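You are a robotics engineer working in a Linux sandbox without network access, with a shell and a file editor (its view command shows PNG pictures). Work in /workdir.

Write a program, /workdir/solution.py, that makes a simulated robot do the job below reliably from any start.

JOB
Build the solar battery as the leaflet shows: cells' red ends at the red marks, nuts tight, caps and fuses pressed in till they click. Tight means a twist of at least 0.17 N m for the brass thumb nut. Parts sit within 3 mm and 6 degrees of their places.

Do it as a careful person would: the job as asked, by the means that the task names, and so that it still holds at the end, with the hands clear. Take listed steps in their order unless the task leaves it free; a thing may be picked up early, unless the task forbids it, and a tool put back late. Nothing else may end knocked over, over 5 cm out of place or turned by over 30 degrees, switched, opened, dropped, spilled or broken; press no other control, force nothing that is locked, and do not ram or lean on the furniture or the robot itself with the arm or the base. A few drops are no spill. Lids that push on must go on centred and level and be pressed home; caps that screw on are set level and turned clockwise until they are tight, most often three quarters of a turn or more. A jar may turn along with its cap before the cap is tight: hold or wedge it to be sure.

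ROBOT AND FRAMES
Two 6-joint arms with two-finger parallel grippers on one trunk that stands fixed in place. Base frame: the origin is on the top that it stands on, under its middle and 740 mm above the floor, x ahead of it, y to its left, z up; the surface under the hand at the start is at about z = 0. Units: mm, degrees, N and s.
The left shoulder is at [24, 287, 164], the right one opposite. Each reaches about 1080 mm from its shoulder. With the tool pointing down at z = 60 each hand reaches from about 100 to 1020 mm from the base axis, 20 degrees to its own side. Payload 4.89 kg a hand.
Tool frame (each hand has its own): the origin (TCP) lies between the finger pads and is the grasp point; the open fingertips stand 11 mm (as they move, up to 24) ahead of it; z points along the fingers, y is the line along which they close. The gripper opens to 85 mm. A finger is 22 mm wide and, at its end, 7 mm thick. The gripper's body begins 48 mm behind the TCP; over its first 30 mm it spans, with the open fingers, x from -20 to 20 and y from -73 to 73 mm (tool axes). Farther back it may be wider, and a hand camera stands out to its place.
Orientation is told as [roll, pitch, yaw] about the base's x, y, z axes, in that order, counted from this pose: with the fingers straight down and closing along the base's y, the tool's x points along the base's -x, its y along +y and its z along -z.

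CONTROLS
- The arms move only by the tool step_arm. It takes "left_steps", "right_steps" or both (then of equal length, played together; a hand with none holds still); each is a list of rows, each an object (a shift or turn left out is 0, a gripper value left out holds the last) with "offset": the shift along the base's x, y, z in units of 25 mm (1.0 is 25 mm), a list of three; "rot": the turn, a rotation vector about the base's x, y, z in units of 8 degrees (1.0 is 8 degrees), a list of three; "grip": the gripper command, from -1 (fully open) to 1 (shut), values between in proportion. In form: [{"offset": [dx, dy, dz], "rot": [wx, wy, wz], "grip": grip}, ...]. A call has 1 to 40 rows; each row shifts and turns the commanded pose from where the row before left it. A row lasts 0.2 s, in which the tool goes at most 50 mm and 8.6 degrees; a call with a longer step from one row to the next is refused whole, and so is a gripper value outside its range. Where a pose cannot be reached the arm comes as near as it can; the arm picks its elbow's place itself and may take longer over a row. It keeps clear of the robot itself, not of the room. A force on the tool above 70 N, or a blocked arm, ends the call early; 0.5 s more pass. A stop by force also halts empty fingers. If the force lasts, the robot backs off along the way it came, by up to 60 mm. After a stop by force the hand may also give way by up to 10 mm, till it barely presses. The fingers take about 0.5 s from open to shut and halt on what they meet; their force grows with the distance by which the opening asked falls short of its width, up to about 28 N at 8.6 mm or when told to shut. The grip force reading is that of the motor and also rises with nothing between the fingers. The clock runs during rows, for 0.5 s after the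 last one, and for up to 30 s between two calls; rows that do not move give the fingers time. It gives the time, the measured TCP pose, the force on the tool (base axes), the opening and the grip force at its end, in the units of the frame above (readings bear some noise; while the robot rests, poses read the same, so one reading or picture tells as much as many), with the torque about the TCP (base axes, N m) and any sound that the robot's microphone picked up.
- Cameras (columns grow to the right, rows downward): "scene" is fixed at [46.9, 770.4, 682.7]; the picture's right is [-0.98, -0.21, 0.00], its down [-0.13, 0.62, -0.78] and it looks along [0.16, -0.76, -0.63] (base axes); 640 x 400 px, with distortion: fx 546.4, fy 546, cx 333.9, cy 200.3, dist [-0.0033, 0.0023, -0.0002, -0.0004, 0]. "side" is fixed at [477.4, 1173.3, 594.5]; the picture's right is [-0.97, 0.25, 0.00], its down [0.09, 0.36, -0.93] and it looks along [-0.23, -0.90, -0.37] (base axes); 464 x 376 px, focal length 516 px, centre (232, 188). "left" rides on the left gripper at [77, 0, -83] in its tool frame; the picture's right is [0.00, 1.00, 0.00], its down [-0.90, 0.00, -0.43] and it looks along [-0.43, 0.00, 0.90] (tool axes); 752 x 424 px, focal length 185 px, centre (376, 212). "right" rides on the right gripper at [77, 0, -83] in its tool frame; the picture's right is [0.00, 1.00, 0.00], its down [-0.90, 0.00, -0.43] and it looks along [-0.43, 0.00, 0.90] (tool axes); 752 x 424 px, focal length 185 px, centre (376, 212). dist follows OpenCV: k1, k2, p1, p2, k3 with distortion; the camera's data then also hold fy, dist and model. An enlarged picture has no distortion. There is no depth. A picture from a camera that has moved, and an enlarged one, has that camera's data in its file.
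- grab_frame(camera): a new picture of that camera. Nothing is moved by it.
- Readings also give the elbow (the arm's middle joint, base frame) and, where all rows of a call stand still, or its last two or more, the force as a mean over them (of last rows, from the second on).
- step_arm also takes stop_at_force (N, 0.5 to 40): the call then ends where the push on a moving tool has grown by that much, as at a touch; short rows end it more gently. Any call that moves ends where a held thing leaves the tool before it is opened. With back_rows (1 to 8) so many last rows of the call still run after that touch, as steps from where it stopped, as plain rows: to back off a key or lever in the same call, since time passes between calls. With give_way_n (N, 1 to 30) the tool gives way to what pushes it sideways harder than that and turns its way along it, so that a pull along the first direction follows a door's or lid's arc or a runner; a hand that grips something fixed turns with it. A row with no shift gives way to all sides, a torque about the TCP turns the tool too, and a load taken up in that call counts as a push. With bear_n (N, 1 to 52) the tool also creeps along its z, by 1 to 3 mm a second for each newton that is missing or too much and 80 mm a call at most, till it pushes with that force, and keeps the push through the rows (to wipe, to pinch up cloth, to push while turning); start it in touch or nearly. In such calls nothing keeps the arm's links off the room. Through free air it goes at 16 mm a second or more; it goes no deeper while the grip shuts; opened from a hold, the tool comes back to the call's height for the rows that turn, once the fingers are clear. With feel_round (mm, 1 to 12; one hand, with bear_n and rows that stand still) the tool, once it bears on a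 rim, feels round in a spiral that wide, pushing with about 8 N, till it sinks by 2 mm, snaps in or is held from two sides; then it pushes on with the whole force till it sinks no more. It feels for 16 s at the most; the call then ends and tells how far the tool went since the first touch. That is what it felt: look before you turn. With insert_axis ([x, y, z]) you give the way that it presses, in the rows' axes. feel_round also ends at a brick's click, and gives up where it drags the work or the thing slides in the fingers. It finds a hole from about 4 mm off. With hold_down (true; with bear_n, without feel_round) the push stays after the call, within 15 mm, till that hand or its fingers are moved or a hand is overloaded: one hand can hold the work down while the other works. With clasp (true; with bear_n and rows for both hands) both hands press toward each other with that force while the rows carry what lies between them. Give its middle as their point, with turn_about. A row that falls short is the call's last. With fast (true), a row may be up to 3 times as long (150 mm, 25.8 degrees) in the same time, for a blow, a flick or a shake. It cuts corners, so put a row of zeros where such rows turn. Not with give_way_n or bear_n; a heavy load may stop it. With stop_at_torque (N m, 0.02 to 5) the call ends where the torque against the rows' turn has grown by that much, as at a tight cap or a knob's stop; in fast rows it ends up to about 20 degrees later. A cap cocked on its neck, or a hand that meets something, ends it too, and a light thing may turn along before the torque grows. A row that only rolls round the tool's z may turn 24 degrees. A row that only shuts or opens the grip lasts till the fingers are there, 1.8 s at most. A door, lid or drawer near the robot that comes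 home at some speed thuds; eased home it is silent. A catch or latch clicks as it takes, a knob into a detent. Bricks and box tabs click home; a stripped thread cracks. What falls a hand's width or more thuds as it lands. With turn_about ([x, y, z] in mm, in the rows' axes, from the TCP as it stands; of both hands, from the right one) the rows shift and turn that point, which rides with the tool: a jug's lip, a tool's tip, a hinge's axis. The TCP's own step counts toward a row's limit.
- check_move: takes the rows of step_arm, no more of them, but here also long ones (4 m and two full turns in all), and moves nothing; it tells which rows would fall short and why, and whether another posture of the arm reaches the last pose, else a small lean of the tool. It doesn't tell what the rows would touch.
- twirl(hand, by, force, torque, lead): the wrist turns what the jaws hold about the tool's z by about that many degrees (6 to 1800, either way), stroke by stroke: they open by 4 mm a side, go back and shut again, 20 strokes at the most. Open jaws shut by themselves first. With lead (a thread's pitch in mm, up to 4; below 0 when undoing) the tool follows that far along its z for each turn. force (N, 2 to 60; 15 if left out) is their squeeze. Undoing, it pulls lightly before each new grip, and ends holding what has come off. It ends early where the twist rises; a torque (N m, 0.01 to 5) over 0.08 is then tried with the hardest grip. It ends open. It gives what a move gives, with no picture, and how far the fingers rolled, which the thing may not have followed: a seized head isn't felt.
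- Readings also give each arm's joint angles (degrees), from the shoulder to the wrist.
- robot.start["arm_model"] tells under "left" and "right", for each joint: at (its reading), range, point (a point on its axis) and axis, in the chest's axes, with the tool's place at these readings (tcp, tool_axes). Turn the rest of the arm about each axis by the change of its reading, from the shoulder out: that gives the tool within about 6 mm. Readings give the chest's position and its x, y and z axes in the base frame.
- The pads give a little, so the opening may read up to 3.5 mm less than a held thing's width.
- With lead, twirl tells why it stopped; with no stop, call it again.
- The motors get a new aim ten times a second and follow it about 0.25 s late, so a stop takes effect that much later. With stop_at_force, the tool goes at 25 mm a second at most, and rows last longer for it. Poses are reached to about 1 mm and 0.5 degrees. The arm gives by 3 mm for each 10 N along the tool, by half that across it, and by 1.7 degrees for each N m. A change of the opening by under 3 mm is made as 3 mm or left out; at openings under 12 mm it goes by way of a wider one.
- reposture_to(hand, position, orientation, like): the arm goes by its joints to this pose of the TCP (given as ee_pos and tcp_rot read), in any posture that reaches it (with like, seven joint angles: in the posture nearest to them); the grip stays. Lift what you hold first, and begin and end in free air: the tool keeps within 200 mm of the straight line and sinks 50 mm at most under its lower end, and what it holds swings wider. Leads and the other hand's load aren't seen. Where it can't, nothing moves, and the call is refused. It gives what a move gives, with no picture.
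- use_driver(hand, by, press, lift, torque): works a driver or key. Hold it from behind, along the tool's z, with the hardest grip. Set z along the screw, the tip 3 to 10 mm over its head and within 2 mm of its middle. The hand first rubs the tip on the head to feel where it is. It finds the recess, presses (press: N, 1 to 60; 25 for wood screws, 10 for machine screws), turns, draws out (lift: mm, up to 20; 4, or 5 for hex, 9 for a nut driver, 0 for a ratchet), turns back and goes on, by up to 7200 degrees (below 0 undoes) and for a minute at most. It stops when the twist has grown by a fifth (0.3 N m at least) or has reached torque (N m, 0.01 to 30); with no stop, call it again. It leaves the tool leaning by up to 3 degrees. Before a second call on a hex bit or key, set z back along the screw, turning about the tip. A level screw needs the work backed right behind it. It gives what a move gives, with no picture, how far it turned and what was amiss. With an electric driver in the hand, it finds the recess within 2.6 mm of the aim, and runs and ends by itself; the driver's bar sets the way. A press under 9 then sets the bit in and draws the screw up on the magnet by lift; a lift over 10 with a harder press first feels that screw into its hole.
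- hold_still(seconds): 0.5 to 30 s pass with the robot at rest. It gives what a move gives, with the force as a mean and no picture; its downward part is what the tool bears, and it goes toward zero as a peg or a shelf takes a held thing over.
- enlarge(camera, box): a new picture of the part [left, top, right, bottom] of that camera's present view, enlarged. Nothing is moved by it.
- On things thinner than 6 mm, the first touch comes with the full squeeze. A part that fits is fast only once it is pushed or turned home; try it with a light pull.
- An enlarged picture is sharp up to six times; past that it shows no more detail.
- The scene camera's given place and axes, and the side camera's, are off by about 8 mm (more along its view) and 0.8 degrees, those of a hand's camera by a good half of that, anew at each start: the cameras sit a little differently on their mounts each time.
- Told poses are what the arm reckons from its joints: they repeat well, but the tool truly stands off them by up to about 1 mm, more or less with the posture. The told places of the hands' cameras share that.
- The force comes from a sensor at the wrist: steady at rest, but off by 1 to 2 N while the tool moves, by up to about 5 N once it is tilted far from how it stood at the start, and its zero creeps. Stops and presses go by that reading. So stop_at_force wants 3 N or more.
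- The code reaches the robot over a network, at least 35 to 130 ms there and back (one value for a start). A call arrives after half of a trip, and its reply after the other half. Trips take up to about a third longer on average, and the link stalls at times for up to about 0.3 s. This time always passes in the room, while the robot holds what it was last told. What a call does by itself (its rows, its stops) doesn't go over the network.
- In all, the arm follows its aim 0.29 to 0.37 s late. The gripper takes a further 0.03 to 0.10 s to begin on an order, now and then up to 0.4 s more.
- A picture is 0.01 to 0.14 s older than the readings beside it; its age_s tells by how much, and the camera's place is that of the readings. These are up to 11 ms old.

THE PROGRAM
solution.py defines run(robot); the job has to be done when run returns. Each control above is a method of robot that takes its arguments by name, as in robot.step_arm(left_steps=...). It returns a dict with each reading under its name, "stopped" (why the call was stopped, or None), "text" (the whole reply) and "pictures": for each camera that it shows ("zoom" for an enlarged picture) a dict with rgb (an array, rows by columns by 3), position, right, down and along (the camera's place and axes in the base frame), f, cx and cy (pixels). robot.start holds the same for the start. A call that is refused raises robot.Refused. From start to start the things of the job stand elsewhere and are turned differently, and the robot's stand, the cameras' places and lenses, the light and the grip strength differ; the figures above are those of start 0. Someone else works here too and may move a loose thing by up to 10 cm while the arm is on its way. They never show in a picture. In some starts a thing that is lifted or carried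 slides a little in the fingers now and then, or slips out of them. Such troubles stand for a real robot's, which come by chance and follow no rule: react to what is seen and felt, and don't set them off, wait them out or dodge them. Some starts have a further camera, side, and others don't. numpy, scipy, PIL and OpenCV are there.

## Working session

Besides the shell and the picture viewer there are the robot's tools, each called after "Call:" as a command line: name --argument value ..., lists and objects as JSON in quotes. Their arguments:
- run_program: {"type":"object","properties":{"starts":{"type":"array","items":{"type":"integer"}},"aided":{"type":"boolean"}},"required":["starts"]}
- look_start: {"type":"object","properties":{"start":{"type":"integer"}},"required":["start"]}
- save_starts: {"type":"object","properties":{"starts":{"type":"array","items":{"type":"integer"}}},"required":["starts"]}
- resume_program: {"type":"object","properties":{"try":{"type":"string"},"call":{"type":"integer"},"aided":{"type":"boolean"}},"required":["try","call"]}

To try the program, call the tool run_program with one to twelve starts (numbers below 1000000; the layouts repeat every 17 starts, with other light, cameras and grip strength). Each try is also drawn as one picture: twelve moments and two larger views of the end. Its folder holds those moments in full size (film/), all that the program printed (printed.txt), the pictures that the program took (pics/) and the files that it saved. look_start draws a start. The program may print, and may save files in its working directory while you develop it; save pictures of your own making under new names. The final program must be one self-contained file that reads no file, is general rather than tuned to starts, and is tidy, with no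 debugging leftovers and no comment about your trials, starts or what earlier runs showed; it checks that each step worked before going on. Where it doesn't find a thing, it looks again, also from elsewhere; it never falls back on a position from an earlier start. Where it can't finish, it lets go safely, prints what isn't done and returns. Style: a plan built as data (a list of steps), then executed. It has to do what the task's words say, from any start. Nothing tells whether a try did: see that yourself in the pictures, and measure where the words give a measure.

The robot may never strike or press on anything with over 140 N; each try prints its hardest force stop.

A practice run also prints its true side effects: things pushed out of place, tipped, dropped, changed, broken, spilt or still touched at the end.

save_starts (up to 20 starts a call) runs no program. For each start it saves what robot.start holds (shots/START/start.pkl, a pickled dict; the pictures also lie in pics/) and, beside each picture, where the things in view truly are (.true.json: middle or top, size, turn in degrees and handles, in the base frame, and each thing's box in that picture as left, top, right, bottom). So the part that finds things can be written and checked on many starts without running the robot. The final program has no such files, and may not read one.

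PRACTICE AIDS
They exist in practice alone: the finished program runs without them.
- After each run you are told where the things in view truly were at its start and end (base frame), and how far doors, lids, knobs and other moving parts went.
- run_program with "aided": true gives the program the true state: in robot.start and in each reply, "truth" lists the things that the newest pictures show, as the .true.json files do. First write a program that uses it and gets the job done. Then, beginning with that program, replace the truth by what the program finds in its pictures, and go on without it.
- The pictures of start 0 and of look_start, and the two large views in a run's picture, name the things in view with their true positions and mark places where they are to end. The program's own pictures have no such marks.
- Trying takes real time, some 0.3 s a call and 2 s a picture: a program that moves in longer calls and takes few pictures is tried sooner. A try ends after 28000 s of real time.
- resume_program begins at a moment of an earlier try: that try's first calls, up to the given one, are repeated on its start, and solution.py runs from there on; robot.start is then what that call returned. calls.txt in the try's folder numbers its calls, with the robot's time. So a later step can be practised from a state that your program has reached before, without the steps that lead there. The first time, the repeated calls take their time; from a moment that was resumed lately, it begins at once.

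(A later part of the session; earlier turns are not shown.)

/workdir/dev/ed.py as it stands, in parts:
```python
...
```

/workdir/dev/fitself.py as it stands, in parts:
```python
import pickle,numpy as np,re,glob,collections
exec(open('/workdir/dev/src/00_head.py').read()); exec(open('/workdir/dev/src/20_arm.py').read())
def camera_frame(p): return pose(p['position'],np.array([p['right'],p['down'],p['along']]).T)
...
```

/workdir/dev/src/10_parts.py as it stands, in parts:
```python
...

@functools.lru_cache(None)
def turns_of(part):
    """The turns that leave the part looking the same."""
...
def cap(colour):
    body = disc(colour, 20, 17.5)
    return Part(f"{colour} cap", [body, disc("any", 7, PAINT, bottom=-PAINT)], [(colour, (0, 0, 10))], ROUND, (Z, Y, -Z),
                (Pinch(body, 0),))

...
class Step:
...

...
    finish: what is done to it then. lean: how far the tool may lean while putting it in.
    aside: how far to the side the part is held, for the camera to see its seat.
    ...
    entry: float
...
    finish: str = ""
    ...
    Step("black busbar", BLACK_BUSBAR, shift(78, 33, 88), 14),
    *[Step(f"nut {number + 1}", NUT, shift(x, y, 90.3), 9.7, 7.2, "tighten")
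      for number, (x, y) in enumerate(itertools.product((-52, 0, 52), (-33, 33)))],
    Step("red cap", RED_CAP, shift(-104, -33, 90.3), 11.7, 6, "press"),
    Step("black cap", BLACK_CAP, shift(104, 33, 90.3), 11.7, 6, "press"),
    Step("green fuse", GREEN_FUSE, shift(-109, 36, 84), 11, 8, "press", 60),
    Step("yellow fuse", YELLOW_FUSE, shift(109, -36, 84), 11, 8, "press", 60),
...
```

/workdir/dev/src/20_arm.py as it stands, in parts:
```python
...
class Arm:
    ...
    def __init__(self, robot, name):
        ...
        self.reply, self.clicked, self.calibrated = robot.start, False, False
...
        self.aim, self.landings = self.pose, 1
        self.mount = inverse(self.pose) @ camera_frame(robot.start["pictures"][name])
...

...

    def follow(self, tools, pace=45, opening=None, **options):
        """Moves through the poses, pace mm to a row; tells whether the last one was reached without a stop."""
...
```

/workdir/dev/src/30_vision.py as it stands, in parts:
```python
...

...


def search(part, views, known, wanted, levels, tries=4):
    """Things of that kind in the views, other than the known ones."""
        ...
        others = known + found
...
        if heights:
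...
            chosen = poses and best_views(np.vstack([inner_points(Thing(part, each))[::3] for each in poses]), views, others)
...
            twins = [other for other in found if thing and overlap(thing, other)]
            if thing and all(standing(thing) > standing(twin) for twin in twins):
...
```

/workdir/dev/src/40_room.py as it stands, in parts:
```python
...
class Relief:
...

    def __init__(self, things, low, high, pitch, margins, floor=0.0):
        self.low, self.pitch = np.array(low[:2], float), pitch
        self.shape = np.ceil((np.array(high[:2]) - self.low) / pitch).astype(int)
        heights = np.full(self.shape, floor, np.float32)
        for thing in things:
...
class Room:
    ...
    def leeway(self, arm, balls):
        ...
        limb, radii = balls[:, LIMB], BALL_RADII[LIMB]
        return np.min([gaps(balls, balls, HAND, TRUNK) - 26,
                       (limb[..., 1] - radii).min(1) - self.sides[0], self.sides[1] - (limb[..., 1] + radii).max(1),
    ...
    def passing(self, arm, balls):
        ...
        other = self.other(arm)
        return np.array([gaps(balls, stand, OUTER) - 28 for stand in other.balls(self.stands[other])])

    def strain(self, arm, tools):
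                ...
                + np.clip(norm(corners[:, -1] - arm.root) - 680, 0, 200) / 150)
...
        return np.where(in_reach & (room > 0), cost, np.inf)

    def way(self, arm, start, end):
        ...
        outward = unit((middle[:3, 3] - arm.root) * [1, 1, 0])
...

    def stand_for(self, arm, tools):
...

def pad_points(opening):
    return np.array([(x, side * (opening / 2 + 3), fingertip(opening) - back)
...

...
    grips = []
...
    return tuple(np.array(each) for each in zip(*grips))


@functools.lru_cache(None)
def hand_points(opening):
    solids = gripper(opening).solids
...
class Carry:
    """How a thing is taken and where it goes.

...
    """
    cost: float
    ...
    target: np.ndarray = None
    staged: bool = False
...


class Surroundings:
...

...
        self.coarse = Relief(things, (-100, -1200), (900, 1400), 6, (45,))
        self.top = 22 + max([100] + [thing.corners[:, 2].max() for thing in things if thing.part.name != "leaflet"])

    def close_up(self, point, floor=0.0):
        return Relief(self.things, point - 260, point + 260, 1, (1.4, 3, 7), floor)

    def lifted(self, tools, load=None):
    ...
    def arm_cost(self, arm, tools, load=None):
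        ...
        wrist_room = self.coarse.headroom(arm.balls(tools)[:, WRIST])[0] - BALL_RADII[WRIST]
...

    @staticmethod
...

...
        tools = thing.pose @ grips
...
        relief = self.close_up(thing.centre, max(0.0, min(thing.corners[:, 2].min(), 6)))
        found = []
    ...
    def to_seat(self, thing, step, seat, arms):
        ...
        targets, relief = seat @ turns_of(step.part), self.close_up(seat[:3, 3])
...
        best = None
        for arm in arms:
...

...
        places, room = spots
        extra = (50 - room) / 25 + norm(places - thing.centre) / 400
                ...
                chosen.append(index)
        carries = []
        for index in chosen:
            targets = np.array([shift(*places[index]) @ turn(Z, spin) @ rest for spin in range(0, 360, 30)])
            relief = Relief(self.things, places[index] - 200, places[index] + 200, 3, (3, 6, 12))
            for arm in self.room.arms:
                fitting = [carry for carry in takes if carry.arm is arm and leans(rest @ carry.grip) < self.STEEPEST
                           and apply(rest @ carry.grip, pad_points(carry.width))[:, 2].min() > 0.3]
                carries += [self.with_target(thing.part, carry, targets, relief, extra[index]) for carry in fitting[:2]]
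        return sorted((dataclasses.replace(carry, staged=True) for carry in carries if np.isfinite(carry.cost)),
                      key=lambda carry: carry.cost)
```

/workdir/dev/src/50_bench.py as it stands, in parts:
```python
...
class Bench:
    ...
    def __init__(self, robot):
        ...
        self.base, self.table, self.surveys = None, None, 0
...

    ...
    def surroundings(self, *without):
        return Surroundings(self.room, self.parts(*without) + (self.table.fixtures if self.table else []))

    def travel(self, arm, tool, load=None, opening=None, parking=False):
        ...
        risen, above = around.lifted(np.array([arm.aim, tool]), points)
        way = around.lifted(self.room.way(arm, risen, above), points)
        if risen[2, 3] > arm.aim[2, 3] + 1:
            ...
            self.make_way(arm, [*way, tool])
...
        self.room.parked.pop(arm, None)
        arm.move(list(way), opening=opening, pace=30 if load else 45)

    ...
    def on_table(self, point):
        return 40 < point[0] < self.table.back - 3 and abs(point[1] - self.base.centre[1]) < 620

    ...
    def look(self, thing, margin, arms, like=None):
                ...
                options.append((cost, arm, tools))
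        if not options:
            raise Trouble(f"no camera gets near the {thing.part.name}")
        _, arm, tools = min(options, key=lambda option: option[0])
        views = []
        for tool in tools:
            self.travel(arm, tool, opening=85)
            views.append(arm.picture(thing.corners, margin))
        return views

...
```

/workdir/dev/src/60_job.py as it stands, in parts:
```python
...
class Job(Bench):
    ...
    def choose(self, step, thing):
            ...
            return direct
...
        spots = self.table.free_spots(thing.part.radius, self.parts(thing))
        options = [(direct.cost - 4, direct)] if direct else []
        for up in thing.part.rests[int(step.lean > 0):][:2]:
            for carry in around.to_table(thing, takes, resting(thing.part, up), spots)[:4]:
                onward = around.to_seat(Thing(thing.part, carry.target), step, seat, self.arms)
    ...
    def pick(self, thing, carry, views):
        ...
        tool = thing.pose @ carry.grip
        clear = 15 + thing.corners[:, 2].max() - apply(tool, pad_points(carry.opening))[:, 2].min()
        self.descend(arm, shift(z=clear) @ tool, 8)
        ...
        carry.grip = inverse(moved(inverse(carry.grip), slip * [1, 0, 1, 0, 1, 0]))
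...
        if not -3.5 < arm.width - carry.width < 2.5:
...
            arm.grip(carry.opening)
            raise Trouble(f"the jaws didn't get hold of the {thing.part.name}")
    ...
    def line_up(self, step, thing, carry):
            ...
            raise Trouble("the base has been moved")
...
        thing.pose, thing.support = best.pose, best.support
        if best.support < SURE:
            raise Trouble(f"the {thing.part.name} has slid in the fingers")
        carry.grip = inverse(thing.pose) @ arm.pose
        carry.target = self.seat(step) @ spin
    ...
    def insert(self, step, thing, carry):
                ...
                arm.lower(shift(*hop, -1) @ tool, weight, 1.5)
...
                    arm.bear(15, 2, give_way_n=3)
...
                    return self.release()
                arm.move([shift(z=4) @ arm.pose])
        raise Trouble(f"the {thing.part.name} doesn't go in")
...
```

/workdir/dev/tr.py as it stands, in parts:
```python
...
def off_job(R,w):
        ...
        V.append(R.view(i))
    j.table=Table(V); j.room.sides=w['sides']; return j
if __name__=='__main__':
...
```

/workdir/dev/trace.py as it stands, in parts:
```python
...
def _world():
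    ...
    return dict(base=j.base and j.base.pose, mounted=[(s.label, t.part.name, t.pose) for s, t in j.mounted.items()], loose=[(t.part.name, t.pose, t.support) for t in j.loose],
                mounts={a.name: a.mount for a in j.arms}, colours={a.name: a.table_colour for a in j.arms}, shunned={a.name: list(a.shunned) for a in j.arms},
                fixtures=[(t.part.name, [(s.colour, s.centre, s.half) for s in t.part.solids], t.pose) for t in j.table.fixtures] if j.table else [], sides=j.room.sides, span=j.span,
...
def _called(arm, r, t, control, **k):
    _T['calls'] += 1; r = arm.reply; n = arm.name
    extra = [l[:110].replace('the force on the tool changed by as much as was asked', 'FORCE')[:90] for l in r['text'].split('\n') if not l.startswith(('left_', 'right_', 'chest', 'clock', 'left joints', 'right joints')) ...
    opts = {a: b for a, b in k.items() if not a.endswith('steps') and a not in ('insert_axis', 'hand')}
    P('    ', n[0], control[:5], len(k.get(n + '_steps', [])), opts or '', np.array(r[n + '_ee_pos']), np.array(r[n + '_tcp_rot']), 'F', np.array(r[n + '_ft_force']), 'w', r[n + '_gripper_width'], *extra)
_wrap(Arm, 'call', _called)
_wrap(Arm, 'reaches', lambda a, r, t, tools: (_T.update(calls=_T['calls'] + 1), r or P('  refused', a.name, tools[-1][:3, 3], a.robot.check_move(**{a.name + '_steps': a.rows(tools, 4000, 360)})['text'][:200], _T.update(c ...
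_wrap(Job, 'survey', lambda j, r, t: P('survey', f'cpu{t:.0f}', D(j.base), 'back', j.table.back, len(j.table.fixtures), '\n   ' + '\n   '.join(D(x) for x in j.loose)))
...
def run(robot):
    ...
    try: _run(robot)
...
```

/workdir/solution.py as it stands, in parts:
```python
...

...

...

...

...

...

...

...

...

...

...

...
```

```bash
cd /workdir/dev; cp -r src /tmp/src_before_ctx5; python3 - <<'EOF'
from ed import sub
# ---- parts
sub('10_parts.py','''    body = disc(colour, 20, 20)
    return Part(f"{colour} cap", [body, disc("any", 7, PAINT, bottom=-PAINT)], [(colour, (0, 0, 10))], ROUND, (Z, Y, -Z),
''','''    body = disc(colour, 20, 17.5)
    return Part(f"{colour} cap", [body, disc("any", 7, PAINT, bottom=-PAINT)], [(colour, (0, 0, 10))], ROUND, (Z, Y, -Z),
''')
sub('10_parts.py','''    entry: how far above its seat the part first meets the base. let_go: the height at which it may be let go.
''','''    entry: how far above its seat the part first meets the base. let_go: the height under which it has surely gone in.
''')
sub('10_parts.py','let_go: float = 1.5','let_go: float = 5.0')
sub('10_parts.py','9.7, 6.5, "tighten")','9.7, 7.2, "tighten")')
sub('10_parts.py','11.7, 4, "press")','11.7, 6, "press")',0)
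sub('10_parts.py','11.5, 7, "press", 60)','11, 8, "press", 60)',0)
# ---- arm
sub('20_arm.py','''        self.table_colour = None
''','''        self.table_colour, self.shunned = None, []
''')
sub('20_arm.py','''    def follow(self, tools,''','''    def reaches(self, tools):
        """Asks the robot whether the arm can go through the poses."""
        return "fall short" not in self.robot.check_move(**{f"{self.name}_steps": self.rows(tools, 4000, 360)})["text"]

    def follow(self, tools,''')
# ---- room
sub('40_room.py','gaps(balls, balls, HAND, TRUNK) - 22,','gaps(balls, balls, HAND, TRUNK) - 26,')
sub('40_room.py','gaps(balls, stand, OUTER) - 22 for','gaps(balls, stand, OUTER) - 28 for')
sub('40_room.py','''        return np.where(in_reach & (room > 0), cost, np.inf)
''','''        for tool, penalty in arm.shunned:
            along = (norm(tools[:, :3, 3] - tool[:3, 3]) < 20) & (angle_between(tools[:, :3, 2], tool[:3, 2]) < 10)
            cost += np.where(along, np.where(angle_between(tools[:, :3, 0], tool[:3, 0]) < 25, penalty, min(penalty / 5, 2)), 0)
        return np.where(in_reach & (room > 0), cost, np.inf)
''')
sub('40_room.py','''        for bow in (0, -60, 60, -130, 130, -220):
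            via = shift(*bow * outward) @ middle
            tools = arm.path(start, via, 6) + arm.path(via, end, 6)
            if np.isfinite(self.strain(arm, np.array(tools[1:-1]))).all():
                return tools
        return direct
''','''        vias = [shift(*bow * outward) @ middle for bow in (0, -60, 60, -130, 130, -220)]
        ways = np.array([arm.path(start, via, 6) + arm.path(via, end, 6) for via in vias])
        return ways[np.isinf(self.strain(arm, ways.reshape(-1, 4, 4))).reshape(len(ways), -1).sum(1).argmin()]
''')
sub('40_room.py','''    def __init__(self, room, things, shunned=()):
        self.room, self.things, self.shunned = room, things, shunned
''','''    def __init__(self, room, things):
        self.room, self.things = room, things
''')
sub('40_room.py','''        cost = np.where((wrist_room.min(1) > 0) & (leans(tools) < self.STEEPEST), cost + leans(tools) / 25, np.inf)
        for tool in self.shunned:
            alike = (norm(tools[:, :3, 3] - tool[:3, 3]) < 25) & (angle_between(tools[:, :3, 0], tool[:3, 0]) < 25)
            cost = cost + 1.5 * alike
        return cost
''','''        return np.where((wrist_room.min(1) > 0) & (leans(tools) < self.STEEPEST), cost + leans(tools) / 25, np.inf)
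''')
sub('40_room.py','''@functools.lru_cache(None)
def hand_points(''','''def rough_grips(thing):
    """Ways to seize a thing by its outline from any side, just to move it; in the form that grips_of gives."""
    outline = apply(thing.pose, np.vstack([solid_edges(solid, 999 * X, 2)[0] for solid in thing.part.solids]))
    bottom, top = outline[:, 2].min(), outline[:, 2].max()
    middle = apply(thing.pose, thing.part.pinches[0].faces.centre)
    pad = np.array([(x, 0, -back) for x in range(-11, 12, 2) for back in range(20)])
    grips = []
    for yaw, lean, depth, offset in itertools.product(range(0, 360, 15), range(-45, 46, 15), (7, 11, 16), (0, -5, 5)):
        tool = turn(Z, yaw) @ turn(Y, lean) @ TOOL_DOWN
        points = apply(tool, pad)
        rise = max(top - depth, bottom + 2) - points[:, 2].min()
        held = points[points[:, 2] + rise < top]
        if len(held) > 10:
            tool = shift(*(middle - held.mean(0) + offset * apply(turn(Z, yaw), X))[:2], rise) @ tool
            local = apply(inverse(tool), outline)
            between = local[(abs(local[:, 0]) < 13) & (local[:, 2] < 2), 1]
            if len(between) and np.ptp(between) < 75:
                width = 3 * np.ceil(np.ptp(between) / 3)
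                tool = tool @ shift(0, (between.min() + between.max()) / 2, -fingertip(width))
                grips.append((inverse(thing.pose) @ tool, width, width / 20 + abs(offset) / 8 + 30 / len(held)))
    return tuple(np.array(each) for each in zip(*grips))


@functools.lru_cache(None)
def hand_points(''')
sub('40_room.py','''    """How a thing is taken and where it goes. grip: the tool's pose in the thing's frame."""''',
'''    """How a thing is taken and where it goes.

    grip: the tool's pose in the thing's frame. staged: it goes to the table. rough: it is held by its outline.
    """''')
sub('40_room.py','''    staged: bool = False
''','''    staged: bool = False
    rough: bool = False
''')
sub('40_room.py','''    def takes(self, thing, arms, suits):
        """Ways to take the thing, the cheapest first, with grips that suit."""
        grips, widths, costs = grips_of(thing.part)
        tools = thing.pose @ grips
        usable = np.flatnonzero((leans(tools) < self.STEEPEST) & (abs(tools[:, 2, 1]) < 0.35) & suits(grips))
''','''    def takes(self, thing, arms, grips, widths, costs):
        """Ways to take the thing with these grips, the cheapest first."""
        tools = thing.pose @ grips
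        usable = np.flatnonzero((leans(tools) < self.STEEPEST) & (abs(tools[:, 2, 1]) < 0.35))
''')
sub('40_room.py','''        takes = self.takes(thing, arms, lambda grips: (leans(grips) <= step.lean + 1) & (abs(grips[:, 2, 1]) < 0.1))
''','''        grips = grips_of(thing.part)
        suit = (leans(grips[0]) <= step.lean + 1) & (abs(grips[0][:, 2, 1]) < 0.1)
        takes = self.takes(thing, arms, *(each[suit] for each in grips))
''')
sub('40_room.py','''    def to_table(self, thing, takes, up, spots):
        """Ways to set the thing down on one of the spots with that axis up, the cheapest first."""
        rest = resting(thing.part, up)
''','''    def to_table(self, thing, takes, rest, spots):
        """Ways to set the thing down on one of the spots, resting in that pose; the cheapest first."""
''')
# ---- bench
sub('50_bench.py','self.loose, self.mounted, self.shunned = [], {}, []','self.loose, self.mounted = [], {}')
sub('50_bench.py','if self.table else []), self.shunned)','if self.table else []))')
sub('50_bench.py','np.array(self.room.way(arm, risen, above))','self.room.way(arm, risen, above)')
sub('50_bench.py','''        self.room.parked.pop(arm, None)
''','''        if not arm.reaches([*way, tool]):
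            arm.shunned.append((tool, np.inf))
            raise Trouble(f"the {arm.name} hand can't get there")
        self.room.parked.pop(arm, None)
''')
sub('50_bench.py','return point[0] < self.table.back - 3 and','return 40 < point[0] < self.table.back - 3 and')
# ---- job
sub('60_job.py','''        takes = around.takes(thing, self.arms, lambda grips: True)
''','''        takes = around.takes(thing, self.arms, *grips_of(thing.part))
''')
sub('60_job.py','around.to_table(thing, takes, up, spots)[:4]','around.to_table(thing, takes, resting(thing.part, up), spots)[:4]')
sub('60_job.py','''        if not options:
            thing.support -= 0.2
''','''        if not options:
            as_it_lies = shift(*-thing.centre[:2], -thing.corners[:, 2].min()) @ thing.pose
            takes = around.takes(thing, self.arms, *rough_grips(thing))
            options = [(carry.cost, dataclasses.replace(carry, rough=True))
                       for carry in around.to_table(thing, takes, as_it_lies, spots)]
        if not options:
            thing.support -= 0.2
''')
sub('60_job.py','''        if not -3.5 < arm.width - carry.width < 2.5:
            self.shunned.append(tool)
''','''        if carry.rough:
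            carry.width = max(arm.width, 10)
        if not -3.5 < arm.width - carry.width < 2.5:
            arm.shunned.append((tool, 1.5))
''')
sub('60_job.py','self.shunned.append(tool)','arm.shunned.append((tool, 1.5))')
sub('60_job.py','''        if not fit([thing], [view], self.parts(thing), (1.5, 0.2, 0.7, 0.3, 3, 0.3), axes=arm.pose[:3, :3]):
            raise Trouble(f"the {thing.part.name} has slid in the fingers")
''','''        firm, slid = Thing(thing.part, thing.pose), Thing(thing.part, thing.pose)
        fit([firm], [view], self.parts(thing), (0.4, 0.2, 0.25, 0.2, 0.4, 0.2), (1.5, 1, 1), arm.pose[:3, :3])
        fit([slid], [view], self.parts(thing), (2, 0.2, 2, 0.3, 5, 0.3), (5, 3, 1.5, 1), arm.pose[:3, :3])
        best = slid if slid.support > firm.support + 0.12 else firm
        thing.pose, thing.support = best.pose, best.support
        if best.support < SURE:
            raise Trouble(f"the {thing.part.name} has slid in the fingers")
''')
sub('60_job.py','''                if arm.pose[2, 3] - tool[2, 3] < step.entry - 2.5:
                    if arm.pose[2, 3] - tool[2, 3] > step.let_go:
                        arm.bear(15, 2, give_way_n=3)
                    return self.release()
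''','''                if 1.5 < arm.pose[2, 3] - tool[2, 3] < max((step.entry + step.let_go) / 2, step.entry - 4):
                    arm.bear(15, 2, give_way_n=3)
                if arm.pose[2, 3] - tool[2, 3] < step.let_go:
                    return self.release()
''')
# ---- search: patches on top of known things
sub('30_vision.py','''        if first_hits(others + [view.hand], view.eye, view.rays(pixel[None]))[1][0] == NOTHING:
            poses = list(guesses(part, view, pixel, np.array(spot), levels))
            chosen = poses and best_views(np.vstack([inner_points(Thing(part, each))[::3] for each in poses]), views, others)
            thing = best_fit(part, poses, chosen, others, tries, levels) if chosen else None
''','''        heights = levels_behind(view, pixel, others, levels)
        if heights:
            poses = list(guesses(part, view, pixel, np.array(spot), heights))
            chosen = poses and best_views(np.vstack([inner_points(Thing(part, each))[::3] for each in poses]), views, others)
            thing = best_fit(part, poses, chosen, others, tries, heights) if chosen else None
''')
sub('30_vision.py','''def search(part,''','''def levels_behind(view, pixel, others, levels):
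    """The heights on which a thing seen at that pixel may rest; none if a known thing accounts for the colour there."""
    ray = view.rays(pixel[None])
    distance, owner, _, colour = (each[0] for each in first_hits(others + [view.hand], view.eye, ray))
    if owner == NOTHING:
        return levels
    point = view.eye + distance * ray
    return () if view.likeness_at(point[None], list(COLOURS)[colour])[0, 0] > 0.2 else (point[0, 2],)


def search(part,''')
sub('/workdir/dev/trace.py',"shunned=list(j.shunned),","shunned={a.name: list(a.shunned) for a in j.arms},")
sub('/workdir/dev/trace.py',"_wrap(Arm, 'call', _called)","_wrap(Arm, 'call', _called)\n_wrap(Arm, 'reaches', lambda a, r, t, tools: (_T.update(calls=_T['calls'] + 1), r or P('  refused', a.name, tools[-1][:3, 3], a.robot.check_move(**{a.name + '_steps': a.rows(tools, 4000, 360)})['text'][:200], _T.update(calls=_T['calls'] + 1))))")
sub('/workdir/dev/trace.py',"'staged' * r.staged,","'staged' * r.staged, 'rough' * r.rough,")
sub('/workdir/dev/tr.py',"j.shunned=w['shunned']; return j","return j")
EOF
cat > t25.py <<'EOF'
from tr import *
for name,label in (('017_start4','green fuse'),('017_start5','nut 6')):
    R=Run(name); w=[w for n,w in R.E if n=='choose'][-1]; j=off_job(R,w)
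    step=next(s for s in PLAN if s.label==label); thing=[t for t in j.loose if t.part is step.part][0]
    for k in range(4):
        t=time.time(); r=j.choose(step,thing)
        print(label,D(thing),r.arm.name,round(r.cost,2),'staged'*r.staged,'rough'*r.rough,leans(thing.pose@r.grip).round(),leans(r.target@r.grip).round(),r.width,r.opening,r.target[:3,3].round(),f'{time.time()-t:.1f}s')
        if not r.staged: break
        thing.pose=r.target
EOF
python3 t25.py
```

```text
green fuse green fuse(447.1,-205.4,5.3 t90 y-128 q0.53 w0) right 4.37 staged rough 15.0 15.0 42.0 58.0 [ 239. -145.    5.] 1.6s
green fuse green fuse(240.0,-140.0,4.5 t90 y172 q0.53 w0) right 1.99 staged rough 0.0 0.0 33.0 49.0 [ 237. -144.    5.] 3.5s
green fuse green fuse(240.0,-140.0,4.5 t90 y142 q0.53 w0) right 1.99 staged rough 0.0 0.0 33.0 49.0 [ 237. -144.    5.] 3.6s
green fuse green fuse(240.0,-140.0,4.5 t90 y142 q0.53 w0) right 1.99 staged rough 0.0 0.0 33.0 49.0 [ 237. -144.    5.] 3.8s
nut 6 thumb nut(188.4,457.6,10.5 t90 y-104 q0.52 w0) left 6.05 staged rough 45.0 45.0 24.0 40.0 [242. 569.  12.] 1.5s
nut 6 thumb nut(240.0,560.0,11.6 t90 y-14 q0.52 w0) left 2.49 staged rough 15.0 15.0 21.0 37.0 [234. 566.  12.] 2.0s
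nut 6 thumb nut(240.0,560.0,11.6 t90 y46 q0.52 w0) left 4.41 staged  45.0 45.0 23.2 39.2 [320. 620.   0.] 1.3s
nut 6 thumb nut(320.0,620.0,9.1 t0 y-120 q0.52 w0) left 0.13   0.0 1.0 23.2 39.2 [432.   3.  91.] 0.1s
```

```bash
cd /workdir/dev; cat > t26.py <<'EOF'
from tr import *
R=Run('017_start4'); w=[w for n,w in R.E if n=='choose'][-1]; j=off_job(R,w)
step=next(s for s in PLAN if s.label=='green fuse'); thing=[t for t in j.loose if t.part is step.part][0]
thing.pose=shift(240,-140)@turn(Z,30)@resting(thing.part,Y)
ar=j.surroundings(thing); G,W,C=grips_of(thing.part); tools=thing.pose@G; seat=j.seat(step)
rel=ar.close_up(thing.centre,0); rs=ar.close_up(seat[:3,3])
us=np.flatnonzero((leans(tools)<62)&(abs(tools[:,2,1])<.35)&(leans(G)<62)); print(len(G),len(us))
for i in us[::2]:
    t=tools[i]; P=apply(t,np.vstack([hand_points(round(W[i])),hand_points(round(W[i]+8))])); h=rel.headroom(P)[0]
    s=''
    for tg in seat@turns_of(step.part):
        Q=apply(tg@G[i],hand_points(round(W[i]+5))); g=rs.headroom(Q)[0]; s+=f' seat {g.min():.1f} {apply(inverse(j.base.pose),Q[g.argmin()]).round()} arm {[float(ar.arm_cost(a,(tg@G[i])[None]).round(1)[0]) for a in j.arms]}'
    if P[:,2].min()>-1: print(i,'lean',leans(t).round(),'own',leans(G[i]).round(),'c',C[i].round(2),'low',P[:,2].min().round(1),s)
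EOF
python3 t26.py
```

```text
1696 104
1550 lean 30.0 own 60.0 c 2.84 low 1.5  seat 3.1 [-127.   44.   87.] arm [inf, inf] seat -0.0 [-61. -26. 108.] arm [inf, inf]
1552 lean 30.0 own 60.0 c 2.84 low -1.0  seat 7.5 [-127.   42.   91.] arm [inf, inf] seat 4.5 [-47. -24. 112.] arm [inf, inf]
1556 lean 30.0 own 60.0 c 2.24 low 0.2  seat 2.4 [-127.   43.   86.] arm [inf, inf] seat -0.8 [-61. -25. 107.] arm [inf, inf]
1560 lean 30.0 own 60.0 c 2.55 low 2.7  seat -2.0 [-127.   46.   82.] arm [inf, inf] seat -6.6 [-61. -25. 101.] arm [inf, inf]
1568 lean 30.0 own 60.0 c 1.32 low 0.1  seat -3.5 [-127.   43.   81.] arm [inf, inf] seat -6.6 [-61. -25. 101.] arm [inf, inf]
1572 lean 30.0 own 60.0 c 2.7 low 2.6  seat -7.8 [-127.   45.   76.] arm [inf, inf] seat -12.4 [-61. -25.  95.] arm [inf, inf]
1582 lean 30.0 own 60.0 c 2.01 low 0.0  seat -9.3 [-127.   43.   75.] arm [inf, inf] seat -12.4 [-61. -25.  95.] arm [inf, inf]
1594 lean 45.0 own 45.0 c 1.89 low 0.2  seat -0.0 [-127.   48.   84.] arm [1.8, 1.8] seat -0.0 [-127.   24.   84.] arm [2.3, inf]
1606 lean 45.0 own 45.0 c 2.44 low 1.6  seat -5.7 [-127.   49.   78.] arm [1.8, 1.8] seat -5.7 [-127.   23.   78.] arm [2.3, inf]
1616 lean 45.0 own 45.0 c 1.82 low -0.5  seat -7.8 [-127.   47.   76.] arm [1.8, 1.8] seat -7.8 [-127.   25.   76.] arm [2.3, inf]
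1622 lean 60.0 own 30.0 c 2.55 low 1.2  seat 6.6 [-126.   52.   91.] arm [1.2, 1.2] seat 6.6 [-91.  20.  91.] arm [1.5, 1.6]
1630 lean 60.0 own 30.0 c 1.86 low -0.3  seat 4.0 [-87.  50.  88.] arm [1.2, 1.2] seat 4.0 [-91.  22.  88.] arm [1.4, 1.6]
1642 lean 60.0 own 30.0 c 2.44 low 2.5  seat -1.1 [-126.   53.   83.] arm [1.2, 1.2] seat -1.1 [-91.  19.  83.] arm [1.5, 1.6]
1652 lean 60.0 own 30.0 c 1.96 low 1.0  seat -3.7 [-126.   52.   80.] arm [1.2, 1.2] seat -3.7 [-91.  20.  80.] arm [1.5, 1.6]
```

```bash
cd /workdir/dev; python3 - <<'EOF'
from ed import sub
s=open('src/40_room.py').read()
a=s.index('def pad_points'); b=s.index('def rough_grips')
s=s[:a]+'''def tip_height(tools, openings):
    """The height of the fingertips' lowest corner at each tool pose."""
    across, closing, along, height = np.moveaxis(tools[..., 2, :], -1, 0)
    return height + fingertip(openings) * along - 11 * abs(across) - (openings / 2 + 7) * abs(closing)


@functools.lru_cache(None)
def grips_of(part):
    """Ways to hold a part: the tool's poses in the part's frame, the widths, and costs for the poorer holds."""
    grips = []
    for number, pinch in enumerate(part.pinches):
        faces, closing = pinch.faces, np.eye(3)[pinch.axis]
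        width, area = 2 * faces.half[pinch.axis], 4 * faces.half.prod() / faces.half[pinch.axis]
        face = np.insert(list(itertools.product(np.linspace(-0.95, 0.95, 20), repeat=2)), pinch.axis, 0, 1) * faces.half
        pads = np.array(list(itertools.product((-11, 0, 11), (-width / 2 - 3, width / 2 + 3), (1, -8, -16))))
        turns = [(turn(Z, spin), np.eye(4)) for spin in range(0, 360, 15)] if faces.round else \\
            [(np.eye(4), turn(Z, spin)) for spin in (0, 180)]
        pitch = 2 if faces.round or area > 500 else 1
        for slant in range(0, 360, 15):
            along = apply(turn(closing, slant), -X if pinch.axis == 2 else -Z)
            axes, extent = np.c_[np.cross(closing, along), closing, along], abs(along) @ faces.half
            offsets = np.arange(-10, 11, 2.5 * pitch) if slant % 90 else [0]
            depths = np.arange(4.5, min(17, 2 * extent - 1.9), pitch)
            tips = np.array([(offset, 0, depth - extent) for offset in offsets for depth in depths])
            relative = face @ axes - tips[:, None]
            held = (relative[..., 2] < 0) & (abs(relative[..., 0]) < 11)
            hold = held.mean(1) * area
            costs = (3 * np.maximum(1 - hold / min(0.7 * area, 300), 0) + 0.3 * number
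                     + abs(held @ face @ axes[:, 0]) / np.maximum(held.sum(1), 1) / 8)
            points = faces.centre + (tips[:, None] + pads) @ axes.T
            free = ((part.corners - faces.centre) @ along).min() > tips[:, 2] - 48
            for solid in part.solids:
                free &= (abs(points - solid.centre) > solid.half).any(2).all(1)
            for index in np.flatnonzero(free & (hold > 45)):
                tool = pose(faces.centre + axes @ (tips[index] - fingertip(width) * Z), axes)
                grips += [(before @ tool @ after, width, costs[index]) for before, after in turns]
    return tuple(np.array(each) for each in zip(*grips))


'''+s[b:]
open('src/40_room.py','w').write(s)
sub('40_room.py','''        tools = thing.pose @ grips
        usable = np.flatnonzero((leans(tools) < self.STEEPEST) & (abs(tools[:, 2, 1]) < 0.35))
        relief = self.close_up(thing.centre, max(0.0, min(thing.corners[:, 2].min(), 6)))
''','''        tools, floor = thing.pose @ grips, np.clip(thing.corners[:, 2].min(), 0, 6)
        usable = np.flatnonzero((leans(tools) < self.STEEPEST) & (abs(tools[:, 2, 1]) < 0.35)
                                & (tip_height(tools, widths) > floor + 1))
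        relief = self.close_up(thing.centre)
''')
sub('40_room.py','''    def close_up(self, point, floor=0.0):
        return Relief(self.things, point - 260, point + 260, 1, (1.4, 3, 7), floor)
''','''    def close_up(self, point):
        return Relief(self.things, point - 260, point + 260, 1, (1.4, 3, 7))
''')
sub('40_room.py','def __init__(self, things, low, high, pitch, margins, floor=0.0):','def __init__(self, things, low, high, pitch, margins):')
sub('40_room.py','heights = np.full(self.shape, floor, np.float32)','heights = np.zeros(self.shape, np.float32)')
sub('40_room.py','''        grips = grips_of(thing.part)
        suit = (leans(grips[0]) <= step.lean + 1) & (abs(grips[0][:, 2, 1]) < 0.1)
        takes = self.takes(thing, arms, *(each[suit] for each in grips))
''','''        grips, widths, costs = grips_of(thing.part)
        suit = (leans(grips) <= step.lean + 1) & (abs(grips[:, 2, 1]) < 0.1) & (tip_height(grips, widths) > 1)
        takes = self.takes(thing, arms, grips[suit], widths[suit], costs[suit])
''')
sub('40_room.py','''        carries = []
        for index in chosen:
''','''        fitting = [carry for carry in takes
                   if leans(rest @ carry.grip) < self.STEEPEST and tip_height(rest @ carry.grip, carry.width) > 1]
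        fitting = [carry for arm in self.room.arms for carry in [each for each in fitting if each.arm is arm][:2]]
        carries = []
        for index in chosen:
''')
sub('40_room.py','''            for arm in self.room.arms:
                fitting = [carry for carry in takes if carry.arm is arm and leans(rest @ carry.grip) < self.STEEPEST
                           and apply(rest @ carry.grip, pad_points(carry.width))[:, 2].min() > 0.3]
                carries += [self.with_target(thing.part, carry, targets, relief, extra[index]) for carry in fitting[:2]]
''','''            carries += [self.with_target(thing.part, carry, targets, relief, extra[index]) for carry in fitting]
''')
sub('60_job.py','apply(tool, pad_points(carry.opening))[:, 2].min()','tip_height(tool, carry.opening)')
sub('10_parts.py','"press", 60)','"press", 45)',0)
EOF
python3 t25.py; python3 - <<'EOF'
import sys; sys.path.insert(0,'/workdir/dev')
from dv import *
for p in sum(FAMILIES,()):
    t=time.time(); G,W,C=grips_of(p); up=(leans(G)<1); print(p.name,len(G),f'{time.time()-t:.2f}s',sorted({(float(w),float(round(h,1)),float(round(c,2))) for w,h,c in zip(W[up],tip_height(G,W)[up],C[up])})[:14])
EOF
```

```text
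green fuse green fuse(447.1,-205.4,5.3 t90 y-128 q0.53 w0) right 4.37 staged rough 15.0 15.0 42.0 58.0 [ 239. -145.    5.] 1.3s
green fuse green fuse(240.0,-140.0,4.5 t90 y172 q0.53 w0) right 6.24   45.0 45.0 28.0 44.0 [ 386. -146.   85.] 0.8s
nut 6 thumb nut(188.4,457.6,10.5 t90 y-104 q0.52 w0) left 6.05 staged rough 45.0 45.0 24.0 40.0 [242. 569.  12.] 1.2s
nut 6 thumb nut(240.0,560.0,11.6 t90 y-14 q0.52 w0) left 2.49 staged rough 15.0 15.0 21.0 37.0 [234. 566.  12.] 1.4s
nut 6 thumb nut(240.0,560.0,11.6 t90 y46 q0.52 w0) left 4.25 staged  45.0 45.0 23.2 39.2 [320. 620.   0.] 1.0s
nut 6 thumb nut(320.0,620.0,9.1 t0 y-120 q0.52 w0) left 0.13   0.0 1.0 23.2 39.2 [432.   3.  91.] 0.1s
guard 114 0.01s [(16.0, 52.5, 0.0), (16.0, 54.5, 0.0), (16.0, 56.5, 0.04), (16.0, 58.5, 0.49), (16.0, 60.5, 0.95), (16.0, 62.5, 1.4), (16.0, 64.5, 1.86)]
clamp bar 728 0.04s [(18.0, 2.5, 0.75), (18.0, 3.5, 1.05), (18.0, 4.5, 1.35), (18.0, 5.5, 1.65)]
cell 1390 0.04s [(34.0, 59.5, 0.0), (34.0, 61.5, 0.0), (34.0, 63.5, 0.12), (34.0, 65.5, 0.6), (34.0, 67.5, 1.08), (34.0, 69.5, 1.56), (34.0, 71.5, 2.04)]
red busbar 8794 0.18s [(19.0, 2.5, 0.11), (19.0, 3.5, 0.49), (19.0, 4.5, 0.88), (19.0, 5.5, 1.26), (24.0, 5.5, 0.81)]
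orange busbar 8794 0.18s [(19.0, 2.5, 0.11), (19.0, 3.5, 0.49), (19.0, 4.5, 0.88), (19.0, 5.5, 1.26), (24.0, 5.5, 0.81)]
black busbar 8794 0.18s [(19.0, 2.5, 0.11), (19.0, 3.5, 0.49), (19.0, 4.5, 0.88), (19.0, 5.5, 1.26), (24.0, 5.5, 0.81)]
thumb nut 10752 0.06s [(23.2, 11.5, 0.11), (23.2, 13.5, 0.88)]
red cap 13680 0.07s [(20.0, 3.0, 0.0), (20.0, 5.0, 0.0), (20.0, 7.0, 0.43), (20.0, 9.0, 0.86), (20.0, 11.0, 1.5), (20.0, 13.0, 1.93)]
black cap 13680 0.06s [(20.0, 3.0, 0.0), (20.0, 5.0, 0.0), (20.0, 7.0, 0.43), (20.0, 9.0, 0.86), (20.0, 11.0, 1.5), (20.0, 13.0, 1.93)]
green fuse 4356 0.06s [(9.0, 5.5, 0.0), (9.0, 7.5, 0.0), (9.0, 9.5, 0.29), (9.0, 11.5, 0.54), (9.0, 13.5, 1.03), (9.0, 15.5, 1.52), (9.0, 17.5, 2.01), (28.0, 5.5, 0.3), (28.0, 6.5, 0.3), (28.0, 7.5, 0.51), (28.0, 8.5, 0.73), (28.0, 9.5, 0.94), (28.0, 10.5, 1.16), (28.0, 11.5, 1.16)]
yellow fuse 4356 0.07s [(9.0, 5.5, 0.0), (9.0, 7.5, 0.0), (9.0, 9.5, 0.29), (9.0, 11.5, 0.54), (9.0, 13.5, 1.03), (9.0, 15.5, 1.52), (9.0, 17.5, 2.01), (28.0, 5.5, 0.3), (28.0, 6.5, 0.3), (28.0, 7.5, 0.51), (28.0, 8.5, 0.73), (28.0, 9.5, 0.94), (28.0, 10.5, 1.16), (28.0, 11.5, 1.16)]
```

```bash
cd /workdir/dev; python3 - <<'EOF'
from ed import sub
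sub('/workdir/dev/trace.py',"    if 'DEV_STEPS' in globals(): del PLAN[DEV_STEPS:]\n","    if 'DEV_STEPS' in globals(): PLAN[:] = [PLAN[i] for i in DEV_STEPS]\n")
sub('/workdir/dev/trace.py',"l[:110].replace('the force on the tool changed by as much as was asked', 'FORCE')[:90]","l.replace('the force on the tool changed by as much as was asked', 'FORCE')[:170]")
EOF
./mk.sh "[16,17,14,15,18]"; tail -2 ../solution.py
```

```text
        P('real', round(time.time() - _T['t0']), 'cpu', round(time.process_time()), 'MB', resource.getrusage(resource.RUSAGE_SELF).ru_maxrss // 1024, 'robot', max(a.reply['clock'] for a in _T['job'].arms), out=True)
DEV_STEPS=[16,17,14,15,18]
```

Call:
run_program --starts '[4,5,12,13]'

```text
start 4: the program ran to its end; ended at 442 s after 255 calls; force stops 0; side effects: none; picture: runs/020_start4/film.png
truly, at the start (base frame, mm): battery base middle [428.0, -39.0, 51.0], turned 87.0 degrees; blue battery cell middle [450.0, 325.0, 52.0], turned -90.0 degrees; blue battery cell middle [450.0, 245.0, 52.0], turned -90.0 degrees; blue battery cell middle [450.0, 165.0, 52.0], turned -90.0 degrees; red busbar middle [325.0, 215.0, 11.0], turned 0.0 degrees; orange busbar middle [325.0, 335.0, 11.0], turned 0.0 degrees; orange busbar middle [332.0, 166.0, 11.0], turned -31.0 degrees; black busbar middle [325.0, 275.0, 11.0], turned 0.0 degrees; white clamp bar middle [365.0, -315.0, 11.0], turned 0.0 degrees; clear terminal guard middle [365.0, -425.0, 41.0], turned 0.0 degrees; brass thumb nut middle [92.0, 315.0, 9.0], turned 130.0 degrees; brass thumb nut middle [147.0, 286.0, 9.0], turned 164.0 degrees; brass thumb nut middle [89.0, 171.0, 9.0], turned -37.0 degrees; brass thumb nut middle [202.0, 125.0, 10.0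], turned -69.0 degrees; brass thumb nut middle [240.0, -260.0, 15.0], turned 90.0 degrees; brass thumb nut middle [292.0, -260.0, 15.0], turned 90.0 degrees
truly, at the end (base frame, mm): battery base middle [428.0, -39.0, 51.0], turned 87.0 degrees; blue battery cell middle [450.0, 325.0, 52.0], turned -90.0 degrees; blue battery cell middle [450.0, 245.0, 52.0], turned -90.0 degrees; blue battery cell middle [450.0, 165.0, 52.0], turned -90.0 degrees; red busbar middle [325.0, 215.0, 11.0], turned 0.0 degrees; orange busbar middle [325.0, 335.0, 11.0], turned 0.0 degrees; orange busbar middle [332.0, 166.0, 11.0], turned -31.0 degrees; black busbar middle [325.0, 275.0, 11.0], turned 0.0 degrees; white clamp bar middle [365.0, -315.0, 11.0], turned 0.0 degrees; clear terminal guard middle [427.0, -40.0, 107.0], turned 87.0 degrees; brass thumb nut middle [92.0, 315.0, 9.0], turned 130.0 degrees; brass thumb nut middle [147.0, 286.0, 9.0], turned 164.0 degrees; brass thumb nut middle [89.0, 171.0, 9.0], turned -37.0 degrees; brass thumb nut middle [202.0, 125.0, 10.0], turned -69.0 degrees; brass thumb nut middle [240.0, -260.0, 15.0], turned 90.0 degrees; brass thumb nut middle [292.0, -260.0, 15.0], turned 90.0 degrees
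The battery is built.
[c255] real 470 cpu 66 MB 158 robot 441.80

start 5: the program ran to its end; ended at 565 s after 318 calls; force stops 0; side effects: none; picture: runs/020_start5/film.png
truly, at the start (base frame, mm): battery base middle [399.0, 55.0, 51.0], turned -91.0 degrees; blue battery cell middle [427.0, 433.0, 52.0], turned 87.0 degrees; blue battery cell middle [450.0, 345.0, 52.0], turned -90.0 degrees; blue battery cell middle [450.0, 265.0, 52.0], turned -90.0 degrees; red busbar middle [354.0, 259.0, 11.0], turned -135.0 degrees; orange busbar middle [325.0, 435.0, 11.0], turned 0.0 degrees; orange busbar middle [284.0, 140.0, 5.0], turned -142.0 degrees; black busbar middle [325.0, 375.0, 11.0], turned 0.0 degrees; white clamp bar middle [365.0, -215.0, 11.0], turned 0.0 degrees; clear terminal guard middle [365.0, -325.0, 41.0], turned 0.0 degrees; brass thumb nut middle [188.0, 458.0, 11.0], turned 74.0 degrees; brass thumb nut middle [259.0, 393.0, 15.0], turned 147.0 degrees; brass thumb nut middle [139.0, 240.0, 9.0], turned 16.0 degrees; brass thumb nut middle [182.0, 193.0, 9.0], turned -173.0 degrees; brass thumb nut middle [163.0, -127.0, 9.0], turned 67.0 degrees; brass thumb nut middle [292.0, -160.0, 15.0], turned 90.0 degrees
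truly, at the end (base frame, mm): battery base middle [399.0, 55.0, 51.0], turned -91.0 degrees; blue battery cell middle [427.0, 433.0, 52.0], turned 87.0 degrees; blue battery cell middle [450.0, 345.0, 52.0], turned -90.0 degrees; blue battery cell middle [450.0, 265.0, 52.0], turned -90.0 degrees; red busbar middle [354.0, 259.0, 11.0], turned -135.0 degrees; orange busbar middle [325.0, 435.0, 11.0], turned 0.0 degrees; orange busbar middle [284.0, 140.0, 5.0], turned -142.0 degrees; black busbar middle [325.0, 375.0, 11.0], turned 0.0 degrees; white clamp bar middle [365.0, -215.0, 11.0], turned 0.0 degrees; clear terminal guard middle [400.0, 54.0, 107.0], turned 89.0 degrees; brass thumb nut middle [188.0, 458.0, 11.0], turned 74.0 degrees; brass thumb nut middle [259.0, 393.0, 15.0], turned 147.0 degrees; brass thumb nut middle [139.0, 240.0, 9.0], turned 16.0 degrees; brass thumb nut middle [182.0, 193.0, 9.0], turned -173.0 degrees; brass thumb nut middle [163.0, -127.0, 9.0], turned 67.0 degrees; brass thumb nut middle [292.0, -160.0, 15.0], turned 90.0 degrees
green fuse: the green fuse has been moved
green fuse: the green fuse has been moved
The battery is built.
[c318] real 559 cpu 65 MB 158 robot 565.20

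start 12: the program ran to its end; ended at 485 s after 270 calls; force stops 0; side effects: none; picture: runs/020_start12/film.png
truly, at the start (base frame, mm): battery base middle [390.0, -60.0, 51.0], turned -90.0 degrees; blue battery cell middle [450.0, 325.0, 52.0], turned -90.0 degrees; blue battery cell middle [450.0, 245.0, 52.0], turned -90.0 degrees; blue battery cell middle [426.0, 165.0, 52.0], turned -146.0 degrees; red busbar middle [355.0, 203.0, 11.0], turned 96.0 degrees; orange busbar middle [325.0, 335.0, 11.0], turned 0.0 degrees; orange busbar middle [286.0, 30.0, 5.0], turned 69.0 degrees; black busbar middle [325.0, 275.0, 11.0], turned 0.0 degrees; white clamp bar middle [365.0, -315.0, 11.0], turned 0.0 degrees; clear terminal guard middle [365.0, -425.0, 41.0], turned 0.0 degrees; brass thumb nut middle [160.0, 325.0, 9.0], turned 151.0 degrees; brass thumb nut middle [237.0, 293.0, 15.0], turned -158.0 degrees; brass thumb nut middle [162.0, 243.0, 9.0], turned -19.0 degrees; brass thumb nut middle [164.0, 175.0, 9.0], turned 39.0 degrees; brass thumb nut middle [240.0, -260.0, 15.0], turned 90.0 degrees; brass thumb nut middle [292.0, -260.0, 15.0], turned 90.0 degrees
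truly, at the end (base frame, mm): battery base middle [390.0, -60.0, 51.0], turned -90.0 degrees; blue battery cell middle [450.0, 325.0, 52.0], turned -90.0 degrees; blue battery cell middle [450.0, 245.0, 52.0], turned -90.0 degrees; blue battery cell middle [426.0, 165.0, 52.0], turned -146.0 degrees; red busbar middle [355.0, 203.0, 11.0], turned 96.0 degrees; orange busbar middle [325.0, 335.0, 11.0], turned 0.0 degrees; orange busbar middle [286.0, 30.0, 5.0], turned 69.0 degrees; black busbar middle [325.0, 275.0, 11.0], turned 0.0 degrees; white clamp bar middle [365.0, -315.0, 11.0], turned 0.0 degrees; clear terminal guard middle [390.0, -61.0, 107.0], turned 90.0 degrees; brass thumb nut middle [160.0, 325.0, 9.0], turned 151.0 degrees; brass thumb nut middle [237.0, 293.0, 15.0], turned -158.0 degrees; brass thumb nut middle [162.0, 243.0, 9.0], turned -19.0 degrees; brass thumb nut middle [164.0, 175.0, 9.0], turned 39.0 degrees; brass thumb nut middle [240.0, -260.0, 15.0], turned 90.0 degrees; brass thumb nut middle [292.0, -260.0, 15.0], turned 90.0 degrees
The battery is built.
[c270] real 487 cpu 55 MB 157 robot 485.40

start 13: the program ran to its end; ended at 485 s after 266 calls; force stops 0; side effects: none; picture: runs/020_start13/film.png
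truly, at the start (base frame, mm): battery base middle [311.0, -83.0, 51.0], turned -9.0 degrees; blue battery cell middle [450.0, 325.0, 52.0], turned -90.0 degrees; blue battery cell middle [450.0, 245.0, 52.0], turned -90.0 degrees; blue battery cell middle [450.0, 165.0, 52.0], turned -90.0 degrees; red busbar middle [326.0, 145.0, 11.0], turned 20.0 degrees; orange busbar middle [325.0, 335.0, 11.0], turned 0.0 degrees; orange busbar middle [277.0, 58.0, 5.0], turned 105.0 degrees; black busbar middle [325.0, 275.0, 11.0], turned 0.0 degrees; white clamp bar middle [365.0, -315.0, 11.0], turned 0.0 degrees; clear terminal guard middle [365.0, -425.0, 41.0], turned 0.0 degrees; brass thumb nut middle [252.0, 368.0, 15.0], turned 119.0 degrees; brass thumb nut middle [125.0, 291.0, 9.0], turned -161.0 degrees; brass thumb nut middle [74.0, 160.0, 9.0], turned -79.0 degrees; brass thumb nut middle [262.0, 194.0, 15.0], turned 111.0 degrees; brass thumb nut middle [306.0, -268.0, 15.0], turned 19.0 degrees; red post cap middle [344.0, -260.0, 16.0], turned 90.0 degrees
truly, at the end (base frame, mm): battery base middle [311.0, -83.0, 51.0], turned -9.0 degrees; blue battery cell middle [450.0, 325.0, 52.0], turned -90.0 degrees; blue battery cell middle [450.0, 245.0, 52.0], turned -90.0 degrees; blue battery cell middle [450.0, 165.0, 52.0], turned -90.0 degrees; red busbar middle [326.0, 145.0, 11.0], turned 20.0 degrees; orange busbar middle [325.0, 335.0, 11.0], turned 0.0 degrees; orange busbar middle [277.0, 58.0, 5.0], turned 105.0 degrees; black busbar middle [325.0, 275.0, 11.0], turned 0.0 degrees; white clamp bar middle [365.0, -315.0, 11.0], turned 0.0 degrees; clear terminal guard middle [311.0, -83.0, 107.0], turned -9.0 degrees; brass thumb nut middle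 [252.0, 368.0, 15.0], turned 119.0 degrees; brass thumb nut middle [125.0, 291.0, 9.0], turned -161.0 degrees; brass thumb nut middle [74.0, 160.0, 9.0], turned -79.0 degrees; brass thumb nut middle [262.0, 194.0, 15.0], turned 111.0 degrees; brass thumb nut middle [101.0, -166.0, 9.0], turned 164.0 degrees; brass thumb nut middle [306.0, -268.0, 15.0], turned 19.0 degrees
The battery is built.
[c266] real 496 cpu 64 MB 158 robot 484.50
```

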